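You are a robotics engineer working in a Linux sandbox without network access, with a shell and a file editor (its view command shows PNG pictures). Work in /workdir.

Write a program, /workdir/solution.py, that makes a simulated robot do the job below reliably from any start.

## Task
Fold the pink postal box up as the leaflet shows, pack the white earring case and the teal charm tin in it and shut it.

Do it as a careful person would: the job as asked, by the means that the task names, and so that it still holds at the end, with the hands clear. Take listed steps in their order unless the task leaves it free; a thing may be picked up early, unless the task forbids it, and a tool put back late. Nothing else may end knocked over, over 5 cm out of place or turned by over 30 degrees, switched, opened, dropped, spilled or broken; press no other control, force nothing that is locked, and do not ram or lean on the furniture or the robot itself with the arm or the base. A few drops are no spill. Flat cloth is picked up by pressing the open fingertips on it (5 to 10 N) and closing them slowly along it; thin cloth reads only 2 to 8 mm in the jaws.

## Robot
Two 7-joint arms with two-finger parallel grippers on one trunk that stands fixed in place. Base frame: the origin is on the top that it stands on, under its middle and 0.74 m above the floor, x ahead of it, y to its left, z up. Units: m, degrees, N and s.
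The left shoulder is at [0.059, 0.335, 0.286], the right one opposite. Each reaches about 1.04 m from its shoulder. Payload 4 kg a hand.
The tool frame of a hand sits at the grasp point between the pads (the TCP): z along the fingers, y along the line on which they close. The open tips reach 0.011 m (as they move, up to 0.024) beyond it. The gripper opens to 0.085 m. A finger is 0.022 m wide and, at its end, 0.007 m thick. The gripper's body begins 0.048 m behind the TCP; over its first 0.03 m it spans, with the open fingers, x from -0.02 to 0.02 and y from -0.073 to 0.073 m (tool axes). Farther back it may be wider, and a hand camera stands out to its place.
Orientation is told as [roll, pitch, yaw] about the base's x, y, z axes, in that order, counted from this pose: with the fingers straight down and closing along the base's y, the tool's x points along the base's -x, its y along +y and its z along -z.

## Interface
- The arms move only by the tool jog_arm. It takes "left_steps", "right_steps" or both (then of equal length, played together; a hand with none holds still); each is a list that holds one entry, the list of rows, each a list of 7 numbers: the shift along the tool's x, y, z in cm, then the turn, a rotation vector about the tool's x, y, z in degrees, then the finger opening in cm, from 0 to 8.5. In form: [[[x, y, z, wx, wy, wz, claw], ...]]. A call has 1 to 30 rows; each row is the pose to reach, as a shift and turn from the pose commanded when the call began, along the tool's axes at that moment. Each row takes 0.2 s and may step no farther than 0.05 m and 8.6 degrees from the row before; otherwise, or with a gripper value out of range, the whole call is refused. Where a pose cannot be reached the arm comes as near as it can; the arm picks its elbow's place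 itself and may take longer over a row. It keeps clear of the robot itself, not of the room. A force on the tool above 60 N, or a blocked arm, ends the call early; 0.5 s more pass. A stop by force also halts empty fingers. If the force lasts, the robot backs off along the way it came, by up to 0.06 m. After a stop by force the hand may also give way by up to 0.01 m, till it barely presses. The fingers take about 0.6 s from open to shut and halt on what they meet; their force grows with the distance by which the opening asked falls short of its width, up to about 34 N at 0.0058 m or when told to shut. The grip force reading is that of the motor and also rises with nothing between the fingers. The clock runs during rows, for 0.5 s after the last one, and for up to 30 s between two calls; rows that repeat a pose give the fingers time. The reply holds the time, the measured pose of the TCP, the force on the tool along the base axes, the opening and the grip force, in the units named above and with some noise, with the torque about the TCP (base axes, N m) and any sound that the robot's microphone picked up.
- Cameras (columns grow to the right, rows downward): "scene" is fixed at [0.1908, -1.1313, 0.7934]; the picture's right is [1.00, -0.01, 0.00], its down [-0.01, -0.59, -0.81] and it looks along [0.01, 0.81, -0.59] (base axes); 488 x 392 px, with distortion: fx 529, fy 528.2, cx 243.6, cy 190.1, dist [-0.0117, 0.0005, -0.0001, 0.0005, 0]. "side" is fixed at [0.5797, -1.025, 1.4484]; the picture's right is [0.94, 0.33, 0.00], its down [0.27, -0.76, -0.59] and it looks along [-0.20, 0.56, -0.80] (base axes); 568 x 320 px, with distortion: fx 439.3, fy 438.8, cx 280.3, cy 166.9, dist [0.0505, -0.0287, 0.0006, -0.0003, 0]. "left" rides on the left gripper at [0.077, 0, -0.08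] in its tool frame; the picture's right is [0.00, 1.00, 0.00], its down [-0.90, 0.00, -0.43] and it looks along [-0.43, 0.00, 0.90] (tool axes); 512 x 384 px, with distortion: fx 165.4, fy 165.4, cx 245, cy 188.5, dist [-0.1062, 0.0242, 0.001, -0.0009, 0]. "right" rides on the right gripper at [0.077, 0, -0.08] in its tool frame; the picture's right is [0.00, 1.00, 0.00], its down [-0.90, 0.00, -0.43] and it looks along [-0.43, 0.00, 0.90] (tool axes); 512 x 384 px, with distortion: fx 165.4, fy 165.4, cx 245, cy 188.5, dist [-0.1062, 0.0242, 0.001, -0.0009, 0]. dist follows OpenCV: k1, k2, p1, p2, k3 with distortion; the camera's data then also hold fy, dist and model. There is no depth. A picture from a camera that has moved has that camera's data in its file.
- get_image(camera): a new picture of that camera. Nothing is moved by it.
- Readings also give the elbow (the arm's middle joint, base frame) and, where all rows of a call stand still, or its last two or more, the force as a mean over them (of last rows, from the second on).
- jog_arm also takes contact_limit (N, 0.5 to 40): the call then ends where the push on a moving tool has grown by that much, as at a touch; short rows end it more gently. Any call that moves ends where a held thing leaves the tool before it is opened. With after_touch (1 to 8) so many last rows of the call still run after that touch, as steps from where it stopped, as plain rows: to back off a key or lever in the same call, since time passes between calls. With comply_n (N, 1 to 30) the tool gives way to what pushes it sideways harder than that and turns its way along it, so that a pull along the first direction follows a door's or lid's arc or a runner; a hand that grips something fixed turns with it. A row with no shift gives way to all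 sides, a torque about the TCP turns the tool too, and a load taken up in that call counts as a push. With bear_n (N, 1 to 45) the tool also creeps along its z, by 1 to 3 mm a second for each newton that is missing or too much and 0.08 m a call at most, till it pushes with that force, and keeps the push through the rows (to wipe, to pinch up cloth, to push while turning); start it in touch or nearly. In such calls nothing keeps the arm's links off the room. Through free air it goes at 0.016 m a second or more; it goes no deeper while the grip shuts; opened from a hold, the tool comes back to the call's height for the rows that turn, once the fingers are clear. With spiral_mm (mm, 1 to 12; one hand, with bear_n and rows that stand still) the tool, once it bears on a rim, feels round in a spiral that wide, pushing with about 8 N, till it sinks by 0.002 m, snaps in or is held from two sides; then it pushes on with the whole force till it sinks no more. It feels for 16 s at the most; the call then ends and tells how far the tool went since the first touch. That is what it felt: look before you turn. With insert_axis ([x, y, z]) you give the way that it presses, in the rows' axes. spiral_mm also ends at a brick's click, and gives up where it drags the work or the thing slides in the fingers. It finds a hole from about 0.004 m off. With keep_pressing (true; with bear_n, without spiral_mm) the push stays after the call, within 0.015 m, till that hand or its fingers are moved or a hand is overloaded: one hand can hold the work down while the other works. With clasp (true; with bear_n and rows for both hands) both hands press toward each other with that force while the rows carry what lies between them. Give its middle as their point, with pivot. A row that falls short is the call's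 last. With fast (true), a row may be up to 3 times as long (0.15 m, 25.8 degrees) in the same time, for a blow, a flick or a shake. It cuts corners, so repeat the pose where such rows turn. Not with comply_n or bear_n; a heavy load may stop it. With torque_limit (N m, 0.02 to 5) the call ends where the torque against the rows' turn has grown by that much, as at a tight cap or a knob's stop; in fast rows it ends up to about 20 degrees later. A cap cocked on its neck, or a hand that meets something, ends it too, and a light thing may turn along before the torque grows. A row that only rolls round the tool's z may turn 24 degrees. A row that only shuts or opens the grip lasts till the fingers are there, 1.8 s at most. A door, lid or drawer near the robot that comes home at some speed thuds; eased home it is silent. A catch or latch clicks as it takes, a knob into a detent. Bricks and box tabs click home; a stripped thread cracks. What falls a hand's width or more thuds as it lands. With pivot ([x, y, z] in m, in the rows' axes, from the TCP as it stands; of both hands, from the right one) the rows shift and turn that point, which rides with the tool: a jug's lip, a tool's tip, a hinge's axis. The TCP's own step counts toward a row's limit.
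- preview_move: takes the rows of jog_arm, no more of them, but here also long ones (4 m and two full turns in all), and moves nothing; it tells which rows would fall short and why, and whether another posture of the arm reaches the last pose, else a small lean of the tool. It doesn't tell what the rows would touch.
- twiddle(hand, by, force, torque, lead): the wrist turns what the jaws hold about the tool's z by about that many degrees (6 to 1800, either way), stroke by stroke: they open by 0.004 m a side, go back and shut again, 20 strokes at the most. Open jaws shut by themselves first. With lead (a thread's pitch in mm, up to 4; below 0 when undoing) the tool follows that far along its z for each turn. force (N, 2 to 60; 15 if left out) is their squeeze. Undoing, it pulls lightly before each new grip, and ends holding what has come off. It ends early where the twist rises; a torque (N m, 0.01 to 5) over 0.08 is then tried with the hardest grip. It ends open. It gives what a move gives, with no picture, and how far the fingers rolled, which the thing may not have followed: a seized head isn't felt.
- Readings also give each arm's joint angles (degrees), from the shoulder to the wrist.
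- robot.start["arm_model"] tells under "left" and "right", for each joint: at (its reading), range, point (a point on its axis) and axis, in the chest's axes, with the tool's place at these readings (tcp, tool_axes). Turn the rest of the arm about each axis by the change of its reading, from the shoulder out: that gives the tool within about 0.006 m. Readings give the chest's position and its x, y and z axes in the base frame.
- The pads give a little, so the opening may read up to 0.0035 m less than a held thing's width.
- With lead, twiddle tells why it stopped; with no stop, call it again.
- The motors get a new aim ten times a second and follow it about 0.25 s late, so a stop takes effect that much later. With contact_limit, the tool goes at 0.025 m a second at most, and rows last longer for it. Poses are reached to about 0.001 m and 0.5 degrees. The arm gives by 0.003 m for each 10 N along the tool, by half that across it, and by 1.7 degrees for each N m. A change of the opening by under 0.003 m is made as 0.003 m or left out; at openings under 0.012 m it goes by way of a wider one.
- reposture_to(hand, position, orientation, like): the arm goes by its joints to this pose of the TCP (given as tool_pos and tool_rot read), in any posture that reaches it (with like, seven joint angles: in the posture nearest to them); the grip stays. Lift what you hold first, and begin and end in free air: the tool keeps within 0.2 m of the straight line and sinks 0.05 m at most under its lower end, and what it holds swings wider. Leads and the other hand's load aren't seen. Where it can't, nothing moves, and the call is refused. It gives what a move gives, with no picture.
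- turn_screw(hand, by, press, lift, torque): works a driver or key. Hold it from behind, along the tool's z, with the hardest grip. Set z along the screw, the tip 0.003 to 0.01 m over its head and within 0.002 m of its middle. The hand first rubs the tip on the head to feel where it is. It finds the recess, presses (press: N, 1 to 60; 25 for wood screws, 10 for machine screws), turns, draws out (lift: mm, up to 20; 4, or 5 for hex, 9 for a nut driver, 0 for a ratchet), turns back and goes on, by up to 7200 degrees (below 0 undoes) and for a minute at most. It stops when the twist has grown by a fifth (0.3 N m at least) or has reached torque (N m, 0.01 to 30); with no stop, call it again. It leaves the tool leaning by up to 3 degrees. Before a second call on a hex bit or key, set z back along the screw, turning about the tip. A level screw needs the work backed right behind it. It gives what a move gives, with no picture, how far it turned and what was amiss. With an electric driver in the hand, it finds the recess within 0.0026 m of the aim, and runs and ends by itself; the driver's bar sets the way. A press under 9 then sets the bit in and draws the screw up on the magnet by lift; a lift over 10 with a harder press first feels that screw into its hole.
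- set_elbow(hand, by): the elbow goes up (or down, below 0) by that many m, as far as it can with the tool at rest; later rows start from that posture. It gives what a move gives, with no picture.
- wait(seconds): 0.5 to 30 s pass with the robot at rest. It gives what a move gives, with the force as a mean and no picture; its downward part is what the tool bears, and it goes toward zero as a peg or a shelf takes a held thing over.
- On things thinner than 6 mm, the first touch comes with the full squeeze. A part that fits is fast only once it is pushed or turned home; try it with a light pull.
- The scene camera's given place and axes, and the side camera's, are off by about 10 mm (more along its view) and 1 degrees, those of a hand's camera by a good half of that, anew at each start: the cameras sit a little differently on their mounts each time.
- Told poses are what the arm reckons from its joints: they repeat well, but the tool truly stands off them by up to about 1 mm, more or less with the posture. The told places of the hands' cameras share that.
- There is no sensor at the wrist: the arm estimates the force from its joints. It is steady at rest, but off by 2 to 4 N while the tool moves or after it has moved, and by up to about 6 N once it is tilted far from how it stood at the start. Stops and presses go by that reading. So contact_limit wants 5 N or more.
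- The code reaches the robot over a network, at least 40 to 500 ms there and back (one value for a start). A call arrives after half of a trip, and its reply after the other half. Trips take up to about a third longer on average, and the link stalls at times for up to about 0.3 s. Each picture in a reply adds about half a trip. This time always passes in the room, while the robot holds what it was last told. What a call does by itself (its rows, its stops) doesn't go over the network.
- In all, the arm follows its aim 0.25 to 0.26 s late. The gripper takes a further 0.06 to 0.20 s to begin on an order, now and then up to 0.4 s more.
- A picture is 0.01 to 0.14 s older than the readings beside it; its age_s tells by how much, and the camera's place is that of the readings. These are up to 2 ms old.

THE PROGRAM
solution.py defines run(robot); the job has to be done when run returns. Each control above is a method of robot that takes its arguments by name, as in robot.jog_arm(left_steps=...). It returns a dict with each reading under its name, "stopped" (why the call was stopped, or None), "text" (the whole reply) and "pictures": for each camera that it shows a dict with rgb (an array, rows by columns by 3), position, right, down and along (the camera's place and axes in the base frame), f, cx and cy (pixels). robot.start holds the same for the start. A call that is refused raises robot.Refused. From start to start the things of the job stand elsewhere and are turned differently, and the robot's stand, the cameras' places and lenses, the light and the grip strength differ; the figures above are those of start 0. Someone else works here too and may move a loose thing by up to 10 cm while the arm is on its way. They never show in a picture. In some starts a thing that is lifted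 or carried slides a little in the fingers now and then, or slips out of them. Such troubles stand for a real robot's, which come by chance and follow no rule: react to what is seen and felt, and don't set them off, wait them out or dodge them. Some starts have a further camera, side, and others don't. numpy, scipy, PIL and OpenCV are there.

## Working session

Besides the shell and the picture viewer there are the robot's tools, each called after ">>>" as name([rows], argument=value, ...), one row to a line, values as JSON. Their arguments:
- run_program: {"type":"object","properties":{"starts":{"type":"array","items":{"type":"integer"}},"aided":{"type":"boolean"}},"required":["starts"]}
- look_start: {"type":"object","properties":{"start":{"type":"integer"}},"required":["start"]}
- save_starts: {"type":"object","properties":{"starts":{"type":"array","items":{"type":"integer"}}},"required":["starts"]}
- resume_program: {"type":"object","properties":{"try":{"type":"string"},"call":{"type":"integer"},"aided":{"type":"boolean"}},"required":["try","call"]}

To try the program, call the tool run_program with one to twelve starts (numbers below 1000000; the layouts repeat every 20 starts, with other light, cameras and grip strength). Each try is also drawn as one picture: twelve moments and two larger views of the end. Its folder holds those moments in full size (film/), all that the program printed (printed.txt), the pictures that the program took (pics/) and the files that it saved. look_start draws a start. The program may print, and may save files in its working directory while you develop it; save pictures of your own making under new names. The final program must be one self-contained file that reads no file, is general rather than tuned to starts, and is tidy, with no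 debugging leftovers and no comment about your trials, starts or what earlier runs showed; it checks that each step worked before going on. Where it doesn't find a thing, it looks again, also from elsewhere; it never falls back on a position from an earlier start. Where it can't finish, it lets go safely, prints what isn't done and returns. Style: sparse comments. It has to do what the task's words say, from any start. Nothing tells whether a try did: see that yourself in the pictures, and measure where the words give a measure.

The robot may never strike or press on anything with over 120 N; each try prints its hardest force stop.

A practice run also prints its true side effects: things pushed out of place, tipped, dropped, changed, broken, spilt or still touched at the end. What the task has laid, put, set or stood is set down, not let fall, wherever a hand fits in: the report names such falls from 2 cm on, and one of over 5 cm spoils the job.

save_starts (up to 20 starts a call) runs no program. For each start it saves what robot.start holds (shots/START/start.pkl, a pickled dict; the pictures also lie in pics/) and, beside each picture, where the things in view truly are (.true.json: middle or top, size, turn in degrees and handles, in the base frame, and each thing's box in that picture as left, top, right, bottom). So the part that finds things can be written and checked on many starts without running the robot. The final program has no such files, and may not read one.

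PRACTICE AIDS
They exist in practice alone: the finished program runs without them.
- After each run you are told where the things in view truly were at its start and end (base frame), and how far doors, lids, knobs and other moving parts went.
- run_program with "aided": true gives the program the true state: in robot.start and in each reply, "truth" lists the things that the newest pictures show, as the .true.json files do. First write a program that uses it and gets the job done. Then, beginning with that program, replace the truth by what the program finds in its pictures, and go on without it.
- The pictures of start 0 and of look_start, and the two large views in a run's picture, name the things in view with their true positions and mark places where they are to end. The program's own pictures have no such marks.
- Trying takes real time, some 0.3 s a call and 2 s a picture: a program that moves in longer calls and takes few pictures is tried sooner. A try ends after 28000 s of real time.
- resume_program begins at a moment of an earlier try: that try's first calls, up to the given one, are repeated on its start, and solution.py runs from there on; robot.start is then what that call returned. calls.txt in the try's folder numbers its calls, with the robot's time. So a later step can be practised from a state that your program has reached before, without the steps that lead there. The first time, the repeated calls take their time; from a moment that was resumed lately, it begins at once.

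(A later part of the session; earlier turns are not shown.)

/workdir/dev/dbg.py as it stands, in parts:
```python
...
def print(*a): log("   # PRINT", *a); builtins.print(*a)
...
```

```bash
cd /workdir && cat dev/c_job.py
```

```text
CLEAR, HIGH = 75.0, 185.0
# Work stations in reach of both arms, to which the tray and the box are brought.
TRAY_ASIDE = Place(290, 240, 90)
TURNING = Place(250, -100, 90)
FRONT_OUT = Place(300, 0, 90)
HALF_TURNED = Place(260, 20, 180)
LID_OUT = Place(197, 0, -90)
TIPPING = Place(200, -40, -135)
CLOSING = Place(250, -100, -103)
SLOTS = {CASE.name: 33, TIN.name: -33}
LATCHED = {"front": 90, "top": 82, "inner": 98, ("side", 1): 89, ("side", -1): 89,
           ("ear", 1, -1): 90, ("ear", -1, -1): 90}
RESTS = ({"tipped": 0}, {"tipped": 1})


def lid_at(back, lid, flap):
    return {"back": back, "lid": lid, "flap": flap, ("wing", 1): 85, ("wing", -1): 85}


class Panel(namedtuple("Panel", "box hinge out length camera")):
    """A panel that is folded up by the pad of the finger on its outer side."""

    def finger(self, angle, under, squeeze, lean, w, forward=0.0):
        """The pad reaches `under` past the free edge and is aimed `squeeze` toward the hinge."""
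        along, outer = self.out * cos(angle) + Z * sin(angle), self.out * sin(angle) - Z * cos(angle)
        pad = self.out * sin(lean) + Z * cos(lean) if angle < 90 - lean else along
        tip = np.r_[self.hinge, CARD / 2] + along * (self.length - squeeze) + outer * CARD / 2 - pad * under
        tip[2] = max(tip[2], 0.7 if angle else -under)
        leans = self.out[:2] * lean + forward * np.array([cos(self.camera), sin(self.camera)])
        return self.box.hand(tip, self.camera, leans, w, self.out)


class Job:
    def __init__(self, robot):
        self.arms = Arms(robot)
        self.eyes = Eyes(self.arms)
        self.attempt = 0
        self.box_home = self.tray_home = None

    @property
    def box(self):
        return place_of(self.eyes.box)

    @property
    def tray(self):
        tray, midway = self.eyes.things[TRAY.name], (self.tray_home.yaw + TRAY_ASIDE.yaw) / 2
        return tray._replace(yaw=midway + wrap(tray.yaw - midway, TRAY.period))

    def outward(self, h):
        return SIDE[h] * int(np.sign(self.box.R[1, 0]))

    def repeat(self, action, look, done, tries=4):
        """Acts and looks till the step is done."""
        for attempt in range(tries + 1):
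            self.attempt = attempt
            if done():
                return
            if attempt == tries:
                raise Failed(f"it did not work in {tries} attempts")
            try:
                action()
            except Stopped as stop:
                print(f"Interrupted: {stop}")
                self.arms.let_go()
            look()

    # Looking

    def overhead(self, x, y, camera=None):
        """Takes pictures with both cameras facing each other, or both on the `camera` side of their hands."""
        arms = self.arms

        def pose(h):
            facing, outward = (-90 * SIDE[h], 15 * SIDE[h]) if camera is None else (camera, 0)
            return arms.leaned(h, BASE.hand([x, y + 110 * SIDE[h] + outward, HIGH], facing, (4, outward)))

        arms.rise(HANDS, HIGH - 15, spread=True)
        arms.unwind()
        arms.fly({h: pose(h) for h in HANDS})
        return self.eyes.take()

    def survey(self):
        """Finds the flat blank and calibrates the hand cameras on it."""
        for x, y in ((280, 0), (300, -80), (360, 30)):
            with suppress(Stopped):
                views = self.overhead(x + 20, y, 0)
                self.eyes.search()
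                for aside, camera in ((20, -85), (0, None), (-20, 85)):
                    views += self.overhead(x, y + aside, camera)
                self.eyes.views = views
                if self.eyes.follow(calibrate=True):
                    return
        raise Failed("the blank was not found")

    def seek(self, name, first, seen):
        for spot in (first, (310, 0, 0), (380, 110, 35), (330, -90, -35), (260, 130, -60)):
            with suppress(Stopped):
                self.overhead(*spot)
                if seen():
                    return
        raise Failed(f"the {name} was not found")

    def look(self, *changed, guesses=({},)):
        spot = max(self.box.x, 270), np.clip(self.box.y, -110, 40)
        self.seek("box", spot, lambda: self.eyes.follow(changed, guesses))

    def find(self, thing, expected):
        spot = np.clip(expected.x, 265, 420), np.clip(expected.y, -110, 110), 0
        self.seek(thing.name, spot, lambda: self.eyes.find(thing))

    # Moving the tray and the box

    def approach(self, goals, height=CLEAR):
        """Brings hands over their goals, and a hand without one out of the way."""
        aside = {h: BASE.hand([375, 260 * SIDE[h] - 45, HIGH], 0) for h in HANDS if h not in goals}
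        over = {h: shifted(pose, Z * (height - tip_of(pose)[2])) for h, pose in goals.items()}
        self.arms.fly({**aside, **over})

    def tray_way(self, goal):
        start, delay = self.tray, 0.4 * (goal == TRAY_ASIDE)
        return [Place(*(start + np.subtract(goal, start) * [f, f, np.clip(1.4 * f - delay, 0, 1)]))
                for f in np.linspace(0, 1, 15)]

    def slide_tray(self, goal):
        arms, h, way = self.arms, "left", self.tray_way(goal)

        def grip(place, y, z=TRAY_FLOOR - 0.3, w=0):
            return place.hand([-52.5, y, z], -90, w=w)

        y = max(np.roll((0, -35, 35, -70, 70), self.attempt // 2),
                key=lambda y: min(256, *(arms.posture(h, grip(place, y))[0] for place in way)))
        self.approach({h: grip(way[0], y, w=20)}, 55)
        arms.move({h: grip(way[0], y, w=20)}, contact_limit=15)
        arms.move({h: [grip(way[0], y)] * 3})
        arms.check_grip(h, 6, "tray's rim")
        arms.move({h: [grip(place, y) for place in way]}, step=15, turn=6, carrying=True)
        arms.move({h: [grip(goal, y, w=20)] * 3 + [grip(goal, y, CLEAR, 20)]})
        arms.unwind()

    def move_tray(self, goal):
        self.repeat(lambda: self.slide_tray(goal), lambda: self.find(TRAY, goal),
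                    lambda: self.tray.near(goal, 15, 8, TRAY.period), 6)

    def drag(self, points, goal, top):
        """Slides the box under fingertips that press on it."""
        arms, box = self.arms, self.box
        change = np.subtract(goal, box)
        change[2] = wrap(change[2])

        def press(h, f, z):
            place = Place(*(box + 1.15 * f * change))
            return BASE.hand(place.world([*points[h][:2], top + z]), (f - 0.5) * change[2], (10, 0))

        self.approach({h: press(h, 0, 0) for h in points})
        arms.move({h: press(h, 0, 6) for h in points}, contact_limit=15)
        arms.move({h: press(h, 0, -2) for h in points}, step=4)
        arms.move({h: [press(h, f, -2) for f in np.linspace(0, 1, 10)] for h in points}, step=12)
        self.eyes.box.update(zip(SPOT, box + 0.85 * change))
        arms.rise(points, CLEAR)

    def is_flat(self):
        return max(self.eyes.box[part] for part in PARTS) < 15

    def drag_blank(self, goal):
        box = self.box
        turn = wrap(goal.yaw - box.yaw)
        if abs(turn) < 4 or not self.is_flat():
            self.drag({"left": (0, 0)}, goal._replace(yaw=box.yaw), CARD)
        elif box.x < TURNING.x - 15 or box.y < TURNING.y - 15:
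            self.drag({"left": (0, 0)}, Place(TURNING.x + 10, max(box.y, TURNING.y + 10), box.yaw), CARD)
        else:
            across = box.R.T @ rot(Z, -turn / 2) @ Y
            self.drag({h: 95 * SIDE[h] * across for h in HANDS}, goal, CARD)

    def bring_blank(self, shift=0, slack=2):
        goal = FRONT_OUT.at(0, -shift)
        self.repeat(lambda: self.drag_blank(goal), self.look,
                    lambda: self.box.near(goal, 9 * slack, 4 * slack if self.is_flat() else 30), 10)

    def carry(self, *stops):
        """Takes the box by its front wall through (place, tilt about the back edge, dwell) stops."""
        arms, box, h = self.arms, self.eyes.box, "right"

        def grip(at, z=24, w=0):
            place = Place(*at[:3])
            pose, R = place.hand([0, -EAR_HINGE, z], 180, w=w), rot(place.R[:, 0], -at[3])
            hinge = place.world([0, HALF_DEPTH, CARD / 2])
            return Pose(hinge + R @ (pose.p - hinge), R @ pose.R, w)

        at = np.array([*self.box, box["tipped"] * box["back"]])
        above = grip(at, CLEAR, 36)
        self.approach({h: above}, tip_of(above)[2] + box["back"] / 2)
        arms.move({h: [above, grip(at, w=36)]}, contact_limit=15)
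        arms.move({h: [grip(at)] * 3})
        arms.check_grip(h, 9.5, "front wall")
        for place, tilt, dwell in stops:
            change = np.array([*place, tilt]) - at
            change[2] = wrap(change[2] - 45) + 45
            steps = np.linspace(0, 1, 2 + int(norm(change[2:]) / 6.5))
            arms.move({h: [grip(at + f * change) for f in steps]}, step=15, carrying=True)
            at = at + change
            box.update(zip(SPOT, at))
            if dwell:
                arms.wait(dwell)
        arms.move({h: [grip(at, w=36)] * 3 + [grip(at, CLEAR, 36)]}, step=20)

    def bring_box(self, station, shift=0, tipped=0):
        """Stands the box at the station, on its floor or tipped back onto its lid."""
        place = station.at(0, -shift)

        def carry():
            turning = abs(wrap(place.yaw - self.box.yaw)) > 120
            self.carry((self.box, 0, 0), *[(HALF_TURNED, 0, 0)] * int(turning), (place, 0, 0),
                       (place, tipped * (self.eyes.box["back"] + 3), 0))

        self.repeat(carry, lambda: self.look(guesses=RESTS),
                    lambda: self.box.near(place, 15, 7) and self.eyes.box["tipped"] == tipped)

    # Folding

    def holder(self, h, x, y, camera, lean=12):
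        """Leans away from the other hand, and toward the camera to keep the wrist bent."""
        k = self.outward(h)
        return self.box.hand([k * x, y, CARD], camera, (k * lean + 10 * cos(camera), 10 * sin(camera)))

    def begin(self, worker, start, hold, press, height=CLEAR):
        """Brings the worker to `start` while the other hand presses the card down with `press` newtons."""
        arms, goals = self.arms, {OTHER[worker]: hold, worker: start}
        self.approach(goals, height)
        arms.move({h: shifted(pose, Z * 8) for h, pose in goals.items()}, contact_limit=15)
        arms.move({OTHER[worker]: shifted(hold, -Z * press / 3), worker: start}, step=4)

    def fold_up(self, h, part, panel, hold, top, squeeze=9, dwell=5):
        """Lifts the edge by friction till it stays off the table, then bends it over from underneath."""
        arms, at = self.arms, panel.finger
        low = max(15, self.eyes.box[part] - 15)
        if low > 15:
            self.begin(h, at(low, 12, -4, 15, 40, 3), hold, 25, panel.length + 25)
        else:
            squeeze += (0, 2, -1.5, 4, 1)[self.attempt]
            self.begin(h, at(0, 3.5, -8, 9, 60), hold, 30)
            if part == "front":
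                # The long panel slips off the very tip: prop its edge up a little first.
                arms.move({h: at(0, 3.5, squeeze, 9, 60)}, step=10)
                arms.move({h: [at(3, 1, squeeze, 9, 60), at(3, 1, -8, 9, 60), at(0, 3.5, -8, 9, 60)]}, step=4)
            arms.move({h: at(0, 3.5, squeeze, 9, 60)}, step=10)
            arms.move({h: [at(a, 1, squeeze * (1 - a / 200), 9, 60) for a in (*range(10, 71, 10), 60, 50)]}, step=7)
            arms.move({h: [at(45, 1, -12, 10, 60), at(15, 6, -12, 15, 45, 3), at(low, 12, -4, 15, 40, 3)]}, step=10)
        arms.move({h: [at(a, 12, 2.5 * (a < 60), 14 + a / 16, 30, 4 + a / 19) for a in np.linspace(low + 10, top, 13)]})
        arms.wait(dwell)
        arms.move({h: [at(a, 6, 0, 20, 40, 10) for a in np.linspace(top - 15, top - 70, 5)]})
        if top < 130:
            arms.move({h: at(top - 70, 6, -12, 20, 40, 10)})
        arms.rise(HANDS, panel.length + 25)

    def fold_side(self, h):
        k = self.outward(h)
        panel = Panel(self.box, (k * HALF_WIDTH, -25), k * X, WALL, -90)
        self.fold_up(h, ("side", k), panel, self.holder(OTHER[h], 24, 33, -90), 150, dwell=9)

    def fold_front(self):
        panel = Panel(self.box, (-10, -HALF_DEPTH), -Y, FRONT_END - HALF_DEPTH, 180)
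        self.fold_up("right", "front", panel, self.holder("left", 32, 54, 180, 16), 97, 6, 3)

    def fold_wing(self, h):
        k = self.outward(h)
        panel = Panel(self.box, (k * WING_HINGE, 188), k * X, FLAP, 90)
        self.fold_up(h, ("wing", k), panel, self.holder(OTHER[h], 40, 141, 90, 15), 151, dwell=6)

    def fold_flap(self):
        # Creased only lightly: its spring against the front wall keeps the lid shut.
        panel = Panel(self.box, (10, FLAP_HINGE), Y, FLAP, 0)
        self.fold_up("right", "flap", panel, self.holder("left", 32, 143, 165, 8), 120, dwell=1)

    def fold_ear(self, h, end):
        arms, k = self.arms, self.outward(h)
        up, inward = np.array([k * cos(86), 0, sin(86)]), np.array([-k * sin(86), 0, cos(86)])
        corner = np.array([k * HALF_WIDTH, end * EAR_HINGE, CARD / 2])

        def at(angle, gap=0.0, radius=36.0, height=14.0, lean=4.0):
            along, outer = end * Y * cos(angle) + inward * sin(angle), end * Y * sin(angle) - inward * cos(angle)
            gap += CARD / 2 + 11 * abs(sin(angle)) + 13 * abs(cos(angle))
            return self.box.hand(corner + up * height + along * radius + outer * gap, 90 * end, (k * lean, end * 4))

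        # The push starts low and far out, or the side would give way instead of the ear.
        self.begin(h, at(0, 17, 50, 7, 14), self.holder(OTHER[h], 25, 45 if end < 0 else -25, 90 * end), 18)
        arms.move({h: [at(a, -6, 50, 7, 14) for a in (0, 15, 30)] + [at(a) for a in range(63, 154, 15)]}, step=15)
        arms.wait(4)
        way = [at(a) for a in range(135, 44, -15)]
        if end < 0:
            # The side is still loose and sags: stand it up again.
            way += [at(0, 15)] + [at(0, gap, -20, 30) for gap in (15, -5, -5, 8)]
        arms.move({h: way}, step=25)
        arms.rise(HANDS, CLEAR)

    def fold(self, part, least, bring, action, *arguments):
        def look():
            self.look(part, guesses=RESTS)
            # An edge that lies flush with the table's cannot be caught.
            bring(shift=30 * (self.eyes.box[part] < 8 and self.attempt % 2 == 0))

        self.repeat(lambda: action(*arguments), look, lambda: self.eyes.box[part] > least - 2 * self.attempt, 5)

    def roll_front(self):
        """Rolls the inner wall over the ears, squeezes it upright and presses its tabs into the slots."""
        arms, box, h, x = self.arms, self.box, "right", -10

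        def roll(angle, lean, wall=88):
            top = np.array([x, -HALF_DEPTH - WALL * cos(wall), CARD / 2 + WALL * sin(wall)])
            # The finger strokes toward the fold, which draws the wall off the ears and lets them settle.
            gap, radius = np.interp(angle, (-30, 30, 90), (14, 6, 2)), np.interp(angle, (30, 110, 150), (33, 23, 28))
            tip = top + rot(X, -0.62 * angle) @ [0, 0, 6.8] + rot(X, -angle) @ [0, -gap, radius]
            w = (tip[1] + 70) / cos(lean)
            return box.hand(tip, 180, (0, -lean), w if w > 18 else 0, Y)

        first, hold = roll(-62, 34, 28), self.holder("left", 32, 54, 180, 16)
        half_rolled = self.eyes.box["top"] + self.eyes.box["inner"] > 40
        if half_rolled:
            self.begin(h, box.hand([x, -150, 25], 180, (0, -42), 60, -Y), hold, 27, 135)
            arms.move({h: box.hand([x, -69, 32], 180, (0, -42), 60, -Y)}, step=10)
        else:
            self.begin(h, shifted(first, -30 * box.R[:, 1]), hold, 27, 115)
            arms.move({h: [first, roll(-40, 38, 48), roll(-15, 42, 68), roll(5, 42, 82)]
                       + [roll(25, 42), roll(45, 42), roll(60, 40)]}, step=8)
        arms.move({h: [roll(*at) for at in zip(range(75, 151, 15), (37, 34, 30, 24, 17, 9))]}, step=6)
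        arms.move({h: [box.hand([x, y, z], 180, w=34, finger=Y) for y, z in ((-37, 10), (-36, 4.5))]}, step=4)
        for y, w in ((-54, 26), (-56, 20), (-58, 12), (-60, 0), (-63, 0)):
            arms.move({h: [box.hand([x, y, 5], 180, w=w)] * 2})
        for y in (-64, -66, -62, -67):
            if arms.opening(h) > 10.5:
                arms.move({h: [box.hand([x, y, 5], 180)] * 6})
        squeezed = 7 < arms.opening(h) < 16
        if squeezed and half_rolled and not arms.clicks:
            self.seat_tabs()
        arms.move({h: [box.hand([x, -EAR_HINGE, z], 180, w=30 if squeezed else 70) for z in (7, 7, 7, 90)]}, step=20)
        if squeezed:
            arms.move({h: [box.hand([0, -EAR_HINGE, z], 180) for z in (90, 90, 90, 60)]})
            arms.move({h: box.hand([0, -EAR_HINGE, 49], 180)}, step=4)
        arms.rise(HANDS, CLEAR)

    def seat_tabs(self):
        """The left hand presses on the rolled wall while the right one eases its grip and squeezes again."""
        arms, box = self.arms, self.box
        aside, over, near, down = (box.hand([x, -EAR_HINGE, z], 0, (25, 0))
                                   for x, z in ((170, CLEAR), (58, CLEAR), (58, 62), (58, 47)))
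        arms.rise(["left"], CLEAR)
        arms.move({"left": shifted(arms.aim["left"], 130 * box.R[:, 0])})
        arms.fly({"left": aside})
        arms.move({"left": [over, near]}, step=20)
        arms.move({"left": down}, step=4)
        for w in (15, 9):
            arms.move({"right": [arms.aim["right"]._replace(w=w)] * 5})

    def raise_back(self):
        """Creases the back wall by tipping the box over it, and leaves the lid lying on the table."""
        self.carry((self.box, 0, 0), (TIPPING, 0, 0), (TIPPING, 90, 5), (TIPPING, 0, 0),
                   (LID_OUT, 0, 0), (LID_OUT, 45, 0))

    # Packing and shutting

    def put_in(self, thing):
        arms, eyes, box, h = self.arms, self.eyes, self.box, "left"
        item, width = eyes.things[thing.name], np.ptp(thing.outline[:, 0])
        slot = box.at(SLOTS[thing.name], 2)
        obstacles, wide = eyes.obstacles(thing), width + 16

        def grip(place, z, camera, lean, w=width - 8):
            leans = lean * cos(camera), lean * sin(camera)
            return BASE.hand([place.x, place.y, z + 7], camera, leans, width)._replace(w=w)

        def merit(choice):
            low, high = (grip(item, z, *choice, wide) for z in (eyes.ground(item), CLEAR))
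            room = min(8, clearance(low, obstacles), clearance(high, obstacles))
            return 20 * arms.reaches(h, low) + room - abs(wrap(choice[0])) / 90 - abs(choice[1] - 16) / 15

        cameras = item.yaw + np.arange(0, 360, thing.period)
        camera, lean = max(((camera, lean) for camera in cameras for lean in (-20, 0, 16, 26)), key=merit)
        self.approach({h: grip(item, 0, camera, lean, wide)}, 85)
        eyes.take([h])
        if not eyes.find(thing) or not eyes.things[thing.name].near(item, 10, 8, thing.period):
            raise Stopped(f"the {thing.name} is no longer where it was")
        item = eyes.things[thing.name]
        arms.move({h: grip(item, 50, camera, lean, wide)}, step=20)
        arms.move({h: grip(item, eyes.ground(item), camera, lean, wide)}, contact_limit=12)
        arms.move({h: [grip(item, eyes.ground(item), camera, lean)] * 3})
        arms.check_grip(h, width, thing.name)
        # The thing travels low and is lifted only to cross the wall.
        stop, height = (box.at(-135, 2), 38) if box.local(item.origin)[0] < -150 else (slot, 66)
        arms.move({h: grip(item, height, camera, lean)}, step=20, carrying=True)
        arms.fly({h: grip(stop, height, slot.yaw, lean)})
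        arms.check_grip(h, width, thing.name)
        arms.move({h: [grip(*at, slot.yaw, lean) for at in ((stop, 66), (slot, 66), (slot, 62))]}, carrying=True)
        arms.move({h: grip(slot, CARD - 1, slot.yaw, lean)}, carrying=True, contact_limit=12)
        arms.move({h: [grip(slot, CARD - 1, slot.yaw, lean, width + 8)] * 2})
        arms.rise([h], 95)

    def is_packed(self, thing):
        x, y, _ = self.box.local(self.eyes.things[thing.name].origin)
        return abs(x - SLOTS[thing.name]) < 8 and abs(y) < 16

    def push_lid(self):
        """One hand pushes the lid over; the other holds the rim, then stops the box, then tucks the flap in."""
        arms, box, h, helper = self.arms, self.box, "right", "left"

        def push(wall, lid, radius, gap=0.0, lean=44):
            angle, lean = wall + lid, lean - lid / 3.5
            gap += CARD / 2 + 11 * abs(sin(angle + lean))
            hinge = np.array([20, HALF_DEPTH + WALL * cos(wall), CARD / 2 + WALL * sin(wall)])
            return box.hand(hinge + rot(X, angle) @ [0, radius, -gap], 90, (lid / 6, lean))

        def rim(x, y, z, lean=27):
            return box.hand([x, y, z], 90, (lean / 4 - 13, -lean))

        wall = min(self.eyes.box["back"], 42) - 4
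        self.approach({h: push(wall, 0, 190, 40, 30), helper: rim(-10, -66, 55)}, HIGH - 10)
        arms.fly({h: push(wall, 0, 190, 40, 30), helper: rim(-10, -66, 85)})
        arms.fly({h: push(wall, 0, 45, 30), helper: rim(-10, -66, 63)})
        arms.move({helper: rim(-10, -66, 48)}, step=4)
        arms.move({h: [push(wall, 15, 30 + wall / 4) for wall in (30, 40, 50, 60, 75, 90)]
                   + [push(90, 35, 56), push(90, 48, 60)]}, step=10)
        arms.move({helper: [rim(-10, -66, 60), rim(15, -85, 56), rim(15, -82, 42), rim(15, -78, 42)]}, step=10)
        arms.move({h: push(90, 63, 64)}, step=6)
        arms.move({helper: [rim(-10, -100, 50), rim(-40, -105, 55, 8), rim(-40, -100, 76, 8)]}, step=20)
        arms.move({helper: [rim(-40, *at) for at in ((-88, 72, 8), (-78, 62, 8), (-66, 59, 12), (-58, 58, 18),
                                                     (-58, 54, 18))]}, step=5)
        arms.move({h: [push(90, lid, 43 + lid / 3) for lid in (70, 77)]}, step=4, contact_limit=25)
        arms.move({helper: [rim(-40, -61, 61, 18), rim(-40, -105, 76, 18)]}, step=10)
        arms.move({h: [push(90, 84, 71), push(90, 90, 74, -5)]}, step=3, contact_limit=25)
        arms.wait(5)
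        arms.rise(HANDS, CLEAR)

    def look_at_lid(self):
        ajar = [lid_at(back, lid, 62) for back in (40, 52, 65, 90) for lid in (0, 15, 30, 45, 60, 75)]
        from_the_side = max(self.box.x + 30, 270), min(self.box.y + 200, 110), 0
        self.seek("box", from_the_side, lambda: self.eyes.follow(guesses=[lid_at(90, 92, 88), *ajar]))

    # The steps of the job

    def lay_out(self):
        self.arms.fly({h: BASE.hand([400, 190 * SIDE[h], 250], 0) for h in HANDS})
        self.survey()
        self.find(TRAY, Place(330, 100, 0))
        self.find(TRAY, self.eyes.things[TRAY.name])
        tray = self.eyes.things[TRAY.name]
        facing = heading(self.arms.shoulder["left"] - tray.origin) % 360
        self.box_home, self.tray_home = self.box, tray._replace(yaw=facing + wrap(tray.yaw - facing, TRAY.period))
        self.move_tray(TRAY_ASIDE)
        self.bring_blank(slack=1)
        self.survey()

    def fold_sides(self):
        for h in HANDS:
            self.fold(("side", self.outward(h)), 82, self.bring_blank, self.fold_side, h)
        for h in HANDS:
            self.fold(("ear", self.outward(h), -1), 74, self.bring_blank, self.fold_ear, h, -1)

    def lock_front(self):
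        def look():
            if self.arms.clicks:
                self.eyes.box.update(LATCHED)
                self.eyes.locked.update(LATCHED)
                self.look()
            else:
                half_rolled = [dict(front=front, top=a, inner=a) for front in (45, 65, 88) for a in (4, 30, 55, 88)]
                self.look("front", guesses=half_rolled)

        def roll():
            self.fold("front", 32, self.bring_blank, self.fold_front)
            self.arms.clicks = 0
            self.roll_front()

        self.repeat(roll, look, lambda: self.eyes.locked)

    def fold_back(self):
        box, ready = self.eyes.box, partial(self.bring_box, LID_OUT)
        ready()
        for h in HANDS:
            self.fold(("ear", self.outward(h), 1), 76, ready, self.fold_ear, h, 1)
        guesses = [dict(rest, back=back) for rest in RESTS for back in (0, 20, 42, 55)]
        self.repeat(self.raise_back, lambda: self.look("back", guesses=guesses), lambda: box["back"] > 34)

    def fold_lid(self):
        ready = partial(self.bring_box, LID_OUT, tipped=1)
        ready()
        for h in HANDS:
            self.fold(("wing", self.outward(h)), 83, ready, self.fold_wing, h)
        self.fold("flap", 48, ready, self.fold_flap)

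    def pack(self):
        def look():
            self.look(guesses=RESTS)
            for thing in (CASE, TIN):
                if not (self.eyes.find(thing) and self.is_packed(thing)):
                    self.find(thing, self.eyes.things.get(thing.name, self.tray))

        def put_next_in():
            if self.box.near(CLOSING, 40, 20):
                self.put_in(TIN if self.is_packed(CASE) else CASE)
            else:
                self.bring_box(CLOSING)

        self.bring_box(CLOSING)
        look()
        self.repeat(put_next_in, look, lambda: self.is_packed(CASE) and self.is_packed(TIN), 10)

    def shut(self):
        def push_lid():
            if not self.box.near(CLOSING, 30, 14):
                self.bring_box(CLOSING)
            self.push_lid()

        box = self.eyes.box
        self.repeat(push_lid, self.look_at_lid, lambda: box["back"] + box["lid"] > 175 - self.attempt)

    def return_tray(self):
        rim = along_edges(at_height(TRAY.outline, 0))[0]

        def gap(box):
            swept = box.local(np.concatenate([place.world(rim) for place in self.tray_way(self.tray_home)]))
            return np.linalg.norm(np.maximum(abs(swept[:, :2]) - (HALF_WIDTH, HALF_DEPTH), 0), axis=1).min()

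        def make_room():
            way = [Place(x, y, self.box.yaw) for x, y, _ in np.linspace(self.box, self.box_home, 12)]
            self.drag({"left": (0, 0)}, max(way, key=lambda box: min(gap(box), 40)), WALL + 1)

        self.find(TRAY, self.tray)
        self.repeat(make_room, self.look_at_lid, lambda: gap(self.box) > 20 or self.box.near(self.box_home, 15))
        self.move_tray(self.tray_home)
        self.look_at_lid()
        self.shut()


def run(robot):
    job = Job(robot)
    steps = [("lay the blank out", job.lay_out),
             ("fold the sides and the front ears", job.fold_sides),
             ("fold and lock the front wall", job.lock_front),
             ("fold the back ears and the back wall", job.fold_back),
             ("fold the lid's wings and flap", job.fold_lid),
             ("pack the case and the tin", job.pack),
             ("shut the lid", job.shut),
             ("put the tray back and check the lid", job.return_tray)]
    for k, (_, step) in enumerate(steps):
        try:
            step()
        except (Failed, Stopped) as trouble:
            job.arms.let_go()
            print(f"Gave up, as {trouble}. Not done: {'; '.join(name for name, _ in steps[k:])}.")
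            return
    print("The box is folded, packed and shut.")
```

```bash
cd /workdir && mkdir -p v && python3 - <<'E'
from PIL import Image, ImageDraw
import glob
def mont(fs, out, cols=3):
    ims=[Image.open(f).convert('RGB') for f in fs]
    W,H=ims[0].size
    rows=(len(ims)+cols-1)//cols
    M=Image.new('RGB',(W*cols,H*rows))
    for i,(im,f) in enumerate(zip(ims,fs)):
        ImageDraw.Draw(im).text((4,4),f.split('runs/')[1],fill=(255,255,0))
        M.paste(im,((i%cols)*W,(i//cols)*H))
    M.save(out)
p='runs/081_start519/pics/'
mont([p+n+'.png' for n in ['388_left','400_left','401_right','409_left','425_left','426_right']],'v/m519.png')
p='runs/081_start502/pics/'
mont([p+n+'.png' for n in ['396_left','410_right','419_left','428_left','429_right','433_left','437_left','451_left','452_right']],'v/m502.png')
fs=[sorted(glob.glob(d+'/pics/*right.png'))[-1] for d in sorted(glob.glob('runs/081_*'))]
fs+=['runs/081_start509/pics/420_left.png','runs/081_start509/pics/421_right.png']
mont(fs,'v/m081end.png',4)
E
sed -n 385,428p runs/081_start519/calls.txt | cut -c1-200
```

```text
385 775.3 s jog_arm
386 777.8 s jog_arm
387 779.3 s jog_arm
388 781.7 s jog_arm
389 785.0 s jog_arm
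390 786.8 s jog_arm
391 788.7 s jog_arm
392 791.0 s jog_arm
393 796.7 s wait
394 797.6 s jog_arm
395 799.0 s jog_arm
396 802.9 s jog_arm
397 803.8 s jog_arm
398 805.0 s wait
399 805.2 s get_image
400 805.5 s get_image
401 806.7 s jog_arm
402 807.6 s jog_arm
403 808.8 s wait
404 809.0 s get_image
405 809.2 s get_image
406 813.4 s jog_arm
407 816.0 s jog_arm
408 817.6 s jog_arm
409 824.4 s jog_arm
410 826.8 s jog_arm
411 829.1 s jog_arm
412 831.7 s set_elbow
413 833.3 s jog_arm
414 836.9 s jog_arm
415 839.2 s jog_arm
416 840.4 s wait
417 840.5 s get_image
418 840.8 s get_image
419 842.7 s jog_arm
420 843.6 s jog_arm
421 844.9 s wait
422 845.0 s get_image
423 845.3 s get_image
```

View /workdir/v/m519.png

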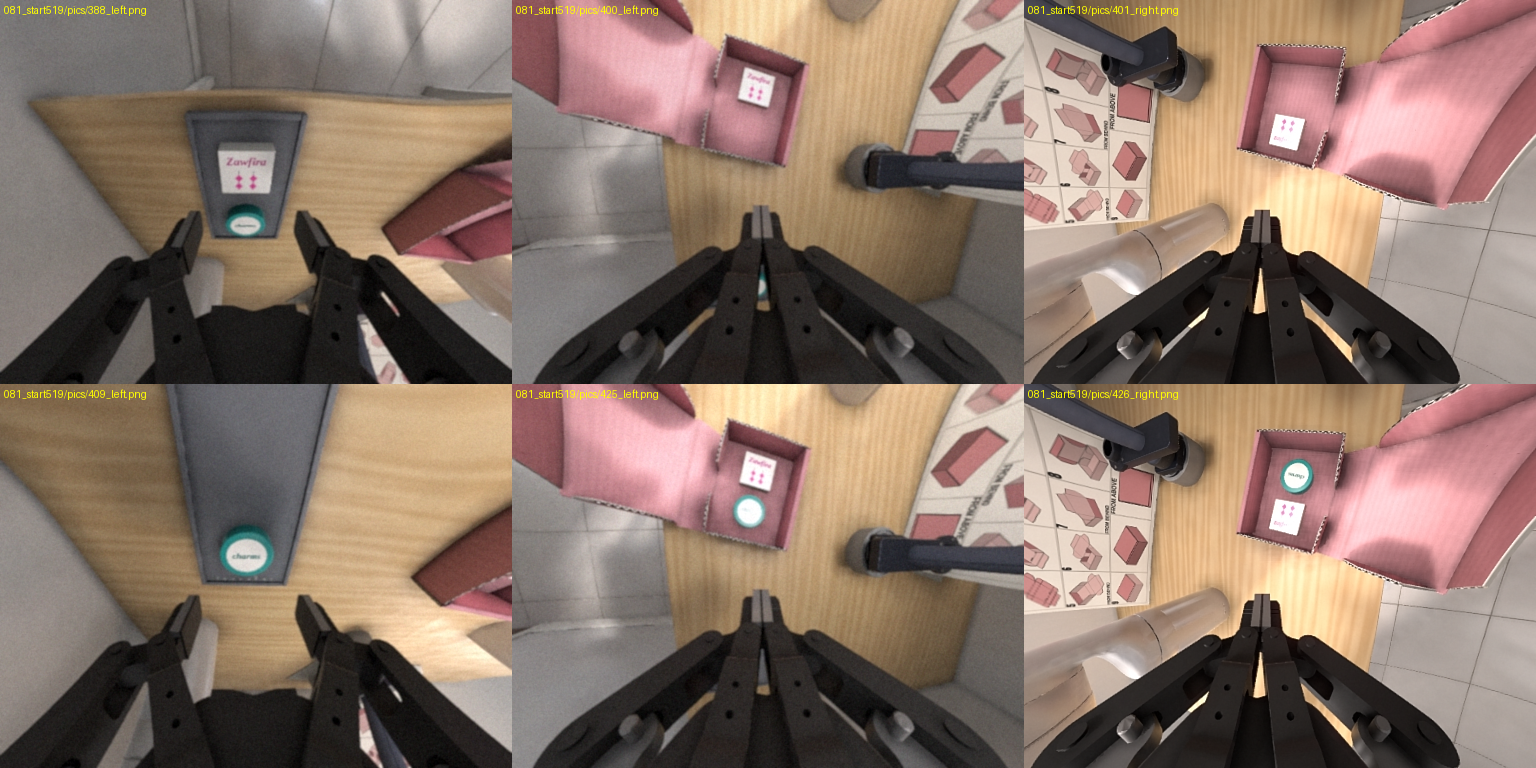

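View /workdir/v/m502.png

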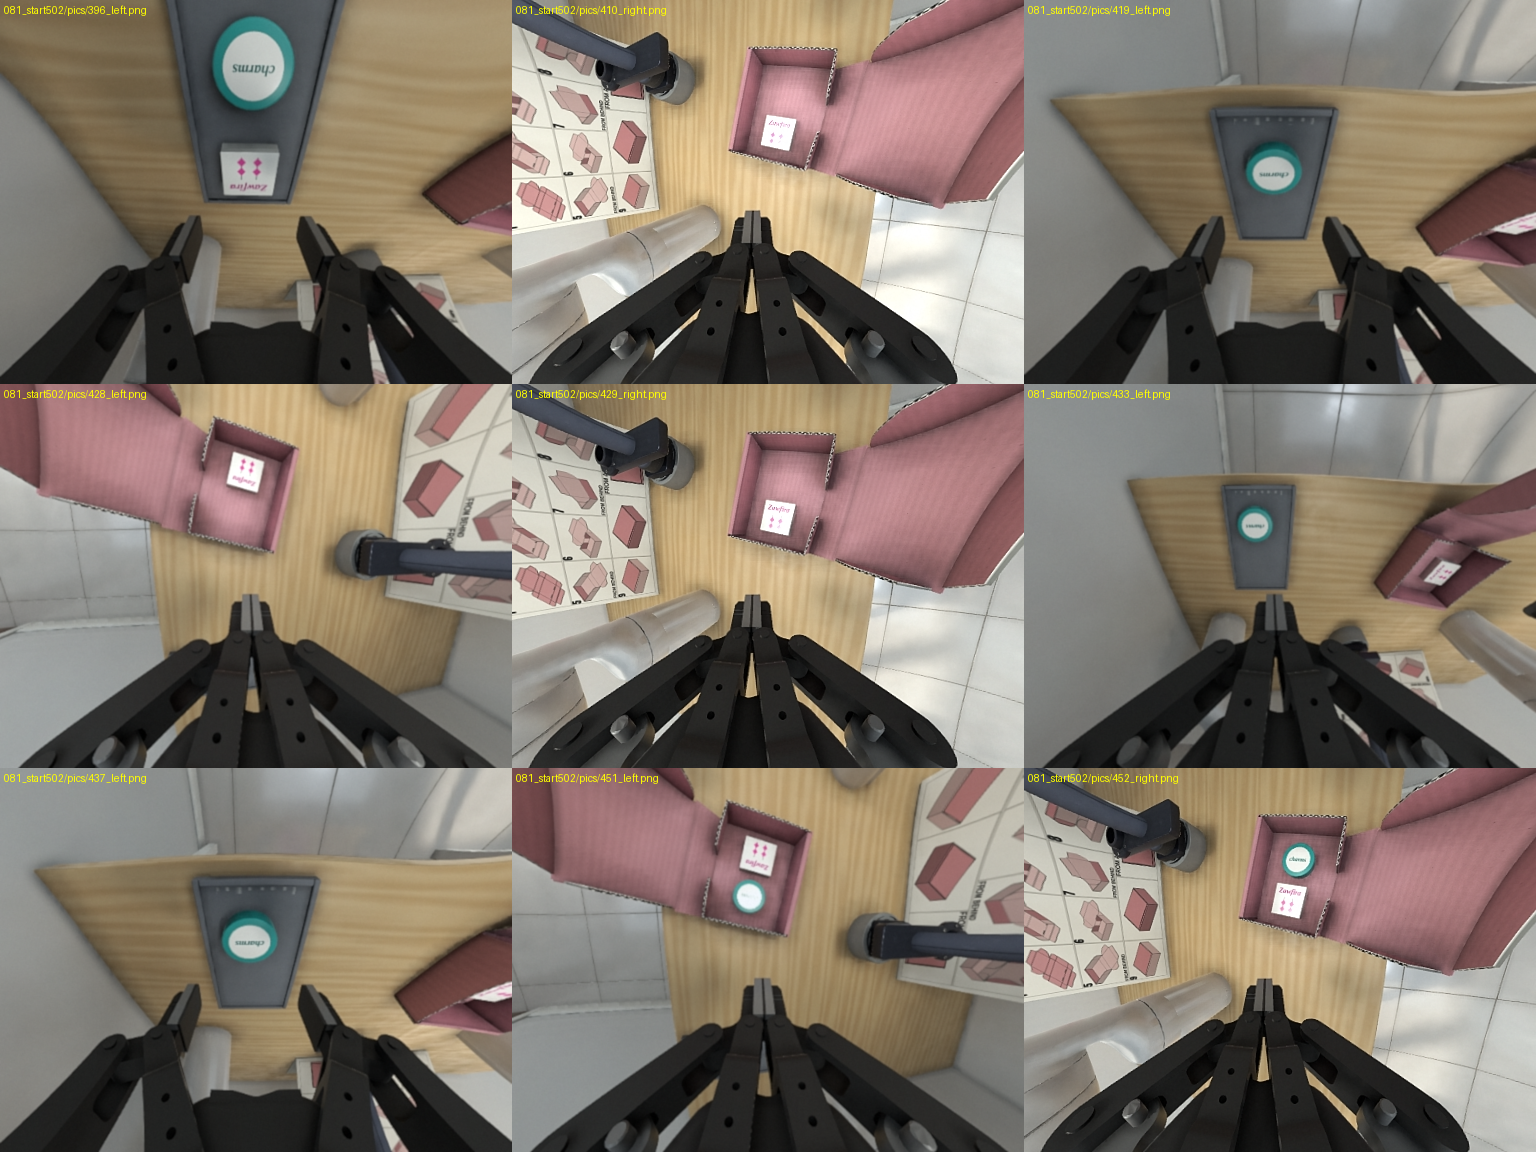

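View /workdir/v/m081end.png

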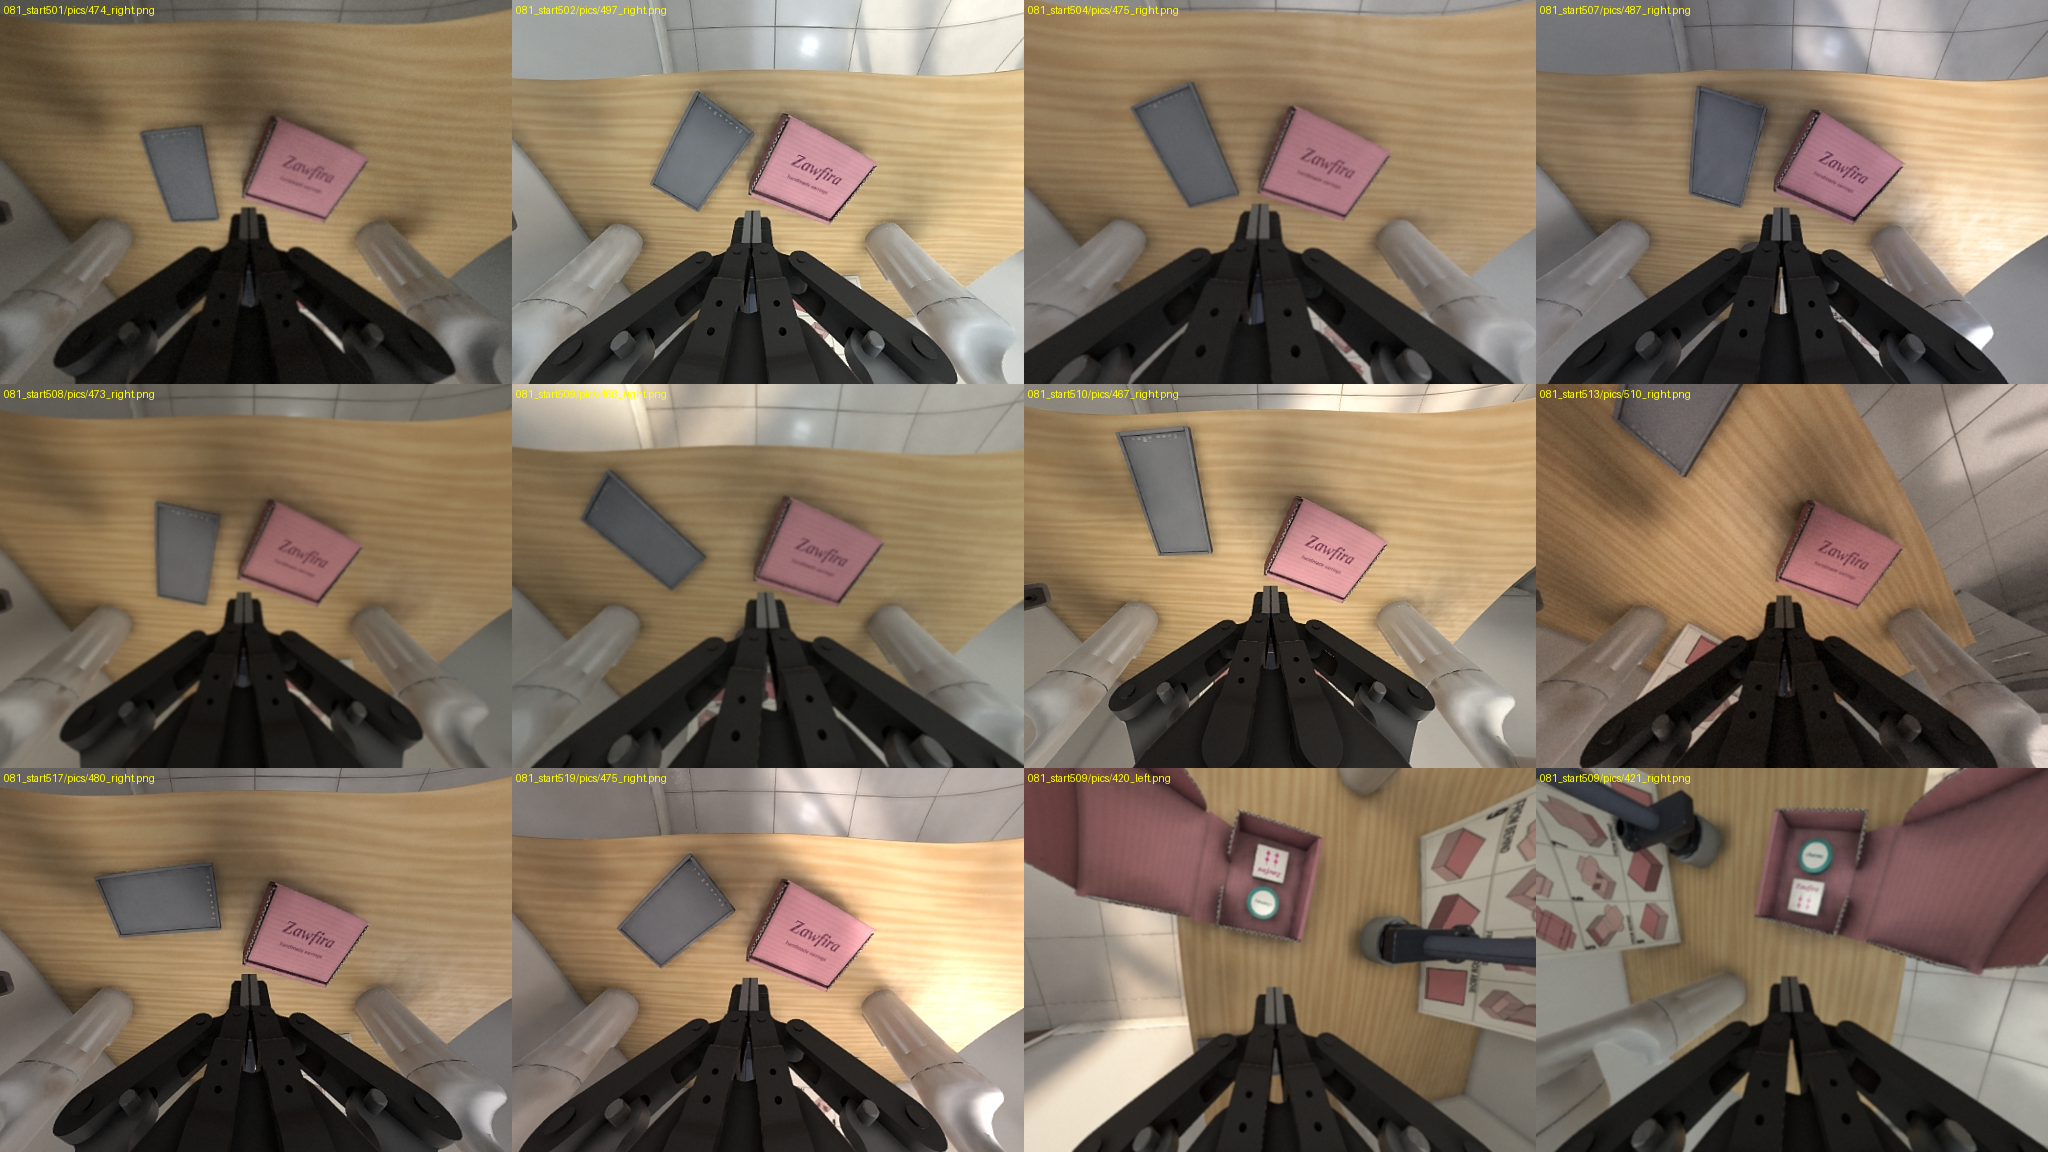

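```bash
cd /workdir && python3 - <<'E'
for s in (519,509):
    L=[l.split() for l in open(f'runs/081_start{s}/calls.txt')]
    L=[l for l in L if l and l[0].isdigit()]
    print('==',s,len(L))
    out=[];prev=None
    for l in L[-85:]:
        t=float(l[1]); 
        out.append(f"{l[0]}:{l[3][:4]}{'' if prev is None else round(t-prev,1)}"+('\n' if l[3]=='get_image' else ''))
        prev=t
    print(' '.join(out))
E
grep -n "def move" -A45 dev/a_rig.py | head -120; grep -n "def let_go" -A18 dev/a_rig.py
```

```text
== 519 423
339:wait 340:get_0.2
 341:jog_1.6 342:jog_2.4 343:jog_2.2 344:jog_1.1 345:jog_3.5 346:jog_2.2 347:jog_1.9 348:jog_1.2 349:jog_3.5 350:wait1.2 351:get_0.1
 352:get_0.4
 353:jog_2.0 354:jog_3.5 355:wait1.2 356:get_0.2
 357:get_0.2
 358:jog_3.4 359:wait1.1 360:get_0.2
 361:jog_1.4 362:jog_2.4 363:jog_1.7 364:jog_1.2 365:jog_4.2 366:jog_1.2 367:jog_1.7 368:jog_3.1 369:jog_1.3 370:jog_1.5 371:jog_2.0 372:repo2.3 373:jog_3.5 374:wait1.1 375:get_0.3
 376:get_0.3
 377:jog_4.7 378:set_1.8 379:set_2.1 380:set_1.5 381:jog_1.0 382:set_1.5 383:jog_1.5 384:jog_1.4 385:jog_4.9 386:jog_2.5 387:jog_1.5 388:jog_2.4 389:jog_3.3 390:jog_1.8 391:jog_1.9 392:jog_2.3 393:wait5.7 394:jog_0.9 395:jog_1.4 396:jog_3.9 397:jog_0.9 398:wait1.2 399:get_0.2
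 400:get_0.3
 401:jog_1.2 402:jog_0.9 403:wait1.2 404:get_0.2
 405:get_0.2
 406:jog_4.2 407:jog_2.6 408:jog_1.6 409:jog_6.8 410:jog_2.4 411:jog_2.3 412:set_2.6 413:jog_1.6 414:jog_3.6 415:jog_2.3 416:wait1.2 417:get_0.1
 418:get_0.3
 419:jog_1.9 420:jog_0.9 421:wait1.3 422:get_0.1
 423:get_0.3

== 509 416
332:jog_ 333:wait1.3 334:get_0.3
 335:jog_1.9 336:jog_2.5 337:jog_2.3 338:jog_1.2 339:jog_3.6 340:jog_2.2 341:jog_3.2 342:jog_1.4 343:jog_1.4 344:jog_2.2 345:jog_3.6 346:wait1.2 347:get_0.3
 348:get_0.5
 349:jog_2.2 350:jog_3.5 351:wait1.3 352:get_0.3
 353:get_0.5
 354:jog_3.0 355:wait1.2 356:get_0.4
 357:jog_1.7 358:jog_2.4 359:jog_1.8 360:jog_1.2 361:jog_3.6 362:jog_1.2 363:jog_2.0 364:jog_3.2 365:jog_1.4 366:jog_1.4 367:jog_1.4 368:jog_3.6 369:wait1.3 370:get_0.3
 371:get_0.5
 372:jog_5.2 373:set_1.7 374:set_1.5 375:jog_1.2 376:set_1.6 377:jog_1.6 378:set_1.4 379:set_1.5 380:jog_1.6 381:jog_5.0 382:jog_2.7 383:jog_1.6 384:jog_2.4 385:jog_3.2 386:jog_2.0 387:jog_2.0 388:jog_2.5 389:wait5.8 390:jog_1.0 391:jog_1.6 392:jog_3.4 393:wait1.3 394:get_0.3
 395:get_0.4
 396:jog_2.2 397:jog_1.0 398:wait1.3 399:get_0.3
 400:get_0.5
 401:jog_3.7 402:jog_2.7 403:jog_1.9 404:jog_3.7 405:jog_2.2 406:set_1.4 407:jog_1.6 408:jog_3.6 409:wait1.3 410:get_0.3
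 411:get_0.5
 412:jog_2.7 413:jog_1.0 414:wait1.4 415:get_0.3
 416:get_0.5

171:    def move(self, ways, step=40.0, turn=8.0, carrying=False, **options):
172-        """Plays the hands' waypoints together."""
173-        ways = {h: way if isinstance(way, list) else [way] for h, way in ways.items()}
174-        rows = {h: [] for h in ways}
175-        last = {h: self.aim[h] for h in ways}
176-        for k in range(max(map(len, ways.values()))):
177-            goal = {h: way[min(k, len(way) - 1)] for h, way in ways.items()}
178-            spin = {h: turn_between(last[h].R, goal[h].R) for h in ways}
179-            n = 1 + int(max(max(norm(goal[h].p - last[h].p) / step, norm(spin[h]) / turn) for h in ways))
180-            for h in ways:
181-                for f in np.arange(1, n + 1) / n:
182-                    rows[h].append(Pose(last[h].p + f * (goal[h].p - last[h].p),
183-                                        last[h].R @ rot(spin[h], f * norm(spin[h])), goal[h].w))
184-            last = goal
185-        done, total = 0, len(next(iter(rows.values())))
186-        while done < total:
187-            steps, last = {}, dict(self.aim)
188-            for h in rows:
189-                p, R, _ = self.aim[h]
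190-                part = rows[h][done:done + 30]
191-                steps[h + "_steps"] = [[np.r_[R.T @ (r.p - p) / 10, turn_between(R, r.R), r.w / 10].tolist()
192-                                        for r in part]]
193-                last[h] = part[-1]
194-            self.call("jog_arm", **steps, **options)
195-            self.aim = dict(last)
196-            stop = self.state["stopped"]
197-            short = [h for h in HANDS if stop or h + " hand out" in self.state["text"]]
198-            for h in short:
199-                self.sync(h)
200-            if stop and "left the tool" in stop and not carrying:
201-                # Card that gives way between the fingers reads as a lost grip.
202-                rows = {h: rows.get(h, [last[h]] * total) for h in HANDS}
203-                row = re.search(r"row (\d+)", stop)
204-                done += int(row[1]) - 1 if row else 0
205-            elif stop:
206-                raise Stopped(stop)
207-            else:
208-                done += 30
209-
210-    def swing(self, h, goal):
211-        """Free-air waypoints to `goal` that roll the way round which the wrist allows."""
212-        start = self.aim[h]
213-        axis = np.cross(start.R[:, 2], goal.R[:, 2])
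214-        tilt = heading([start.R[:, 2] @ goal.R[:, 2], norm(axis)])
215-        twist = angle_about(goal.R[:, 2], rot(axis, tilt) @ start.R[:, 0], goal.R[:, 0])
216-
286:    def let_go(self):
287-        """Sets down what a hand carries, releases what it grips and lifts both hands."""
288-        for h in HANDS:
289-            self.sync(h)
290-            width = self.opening(h)
291-            if width > self.aim[h].w + 3:
292-                with suppress(Stopped):
293-                    if width > 40:
294-                        self.move({h: shifted(self.aim[h], Z * (7 - tip_of(self.aim[h])[2]))}, contact_limit=8)
295-                with suppress(Stopped):
296-                    self.move({h: [self.aim[h]._replace(w=min(width + 14, 85))] * 3})
297-        with suppress(Stopped):
298-            self.rise(HANDS, 110)
```

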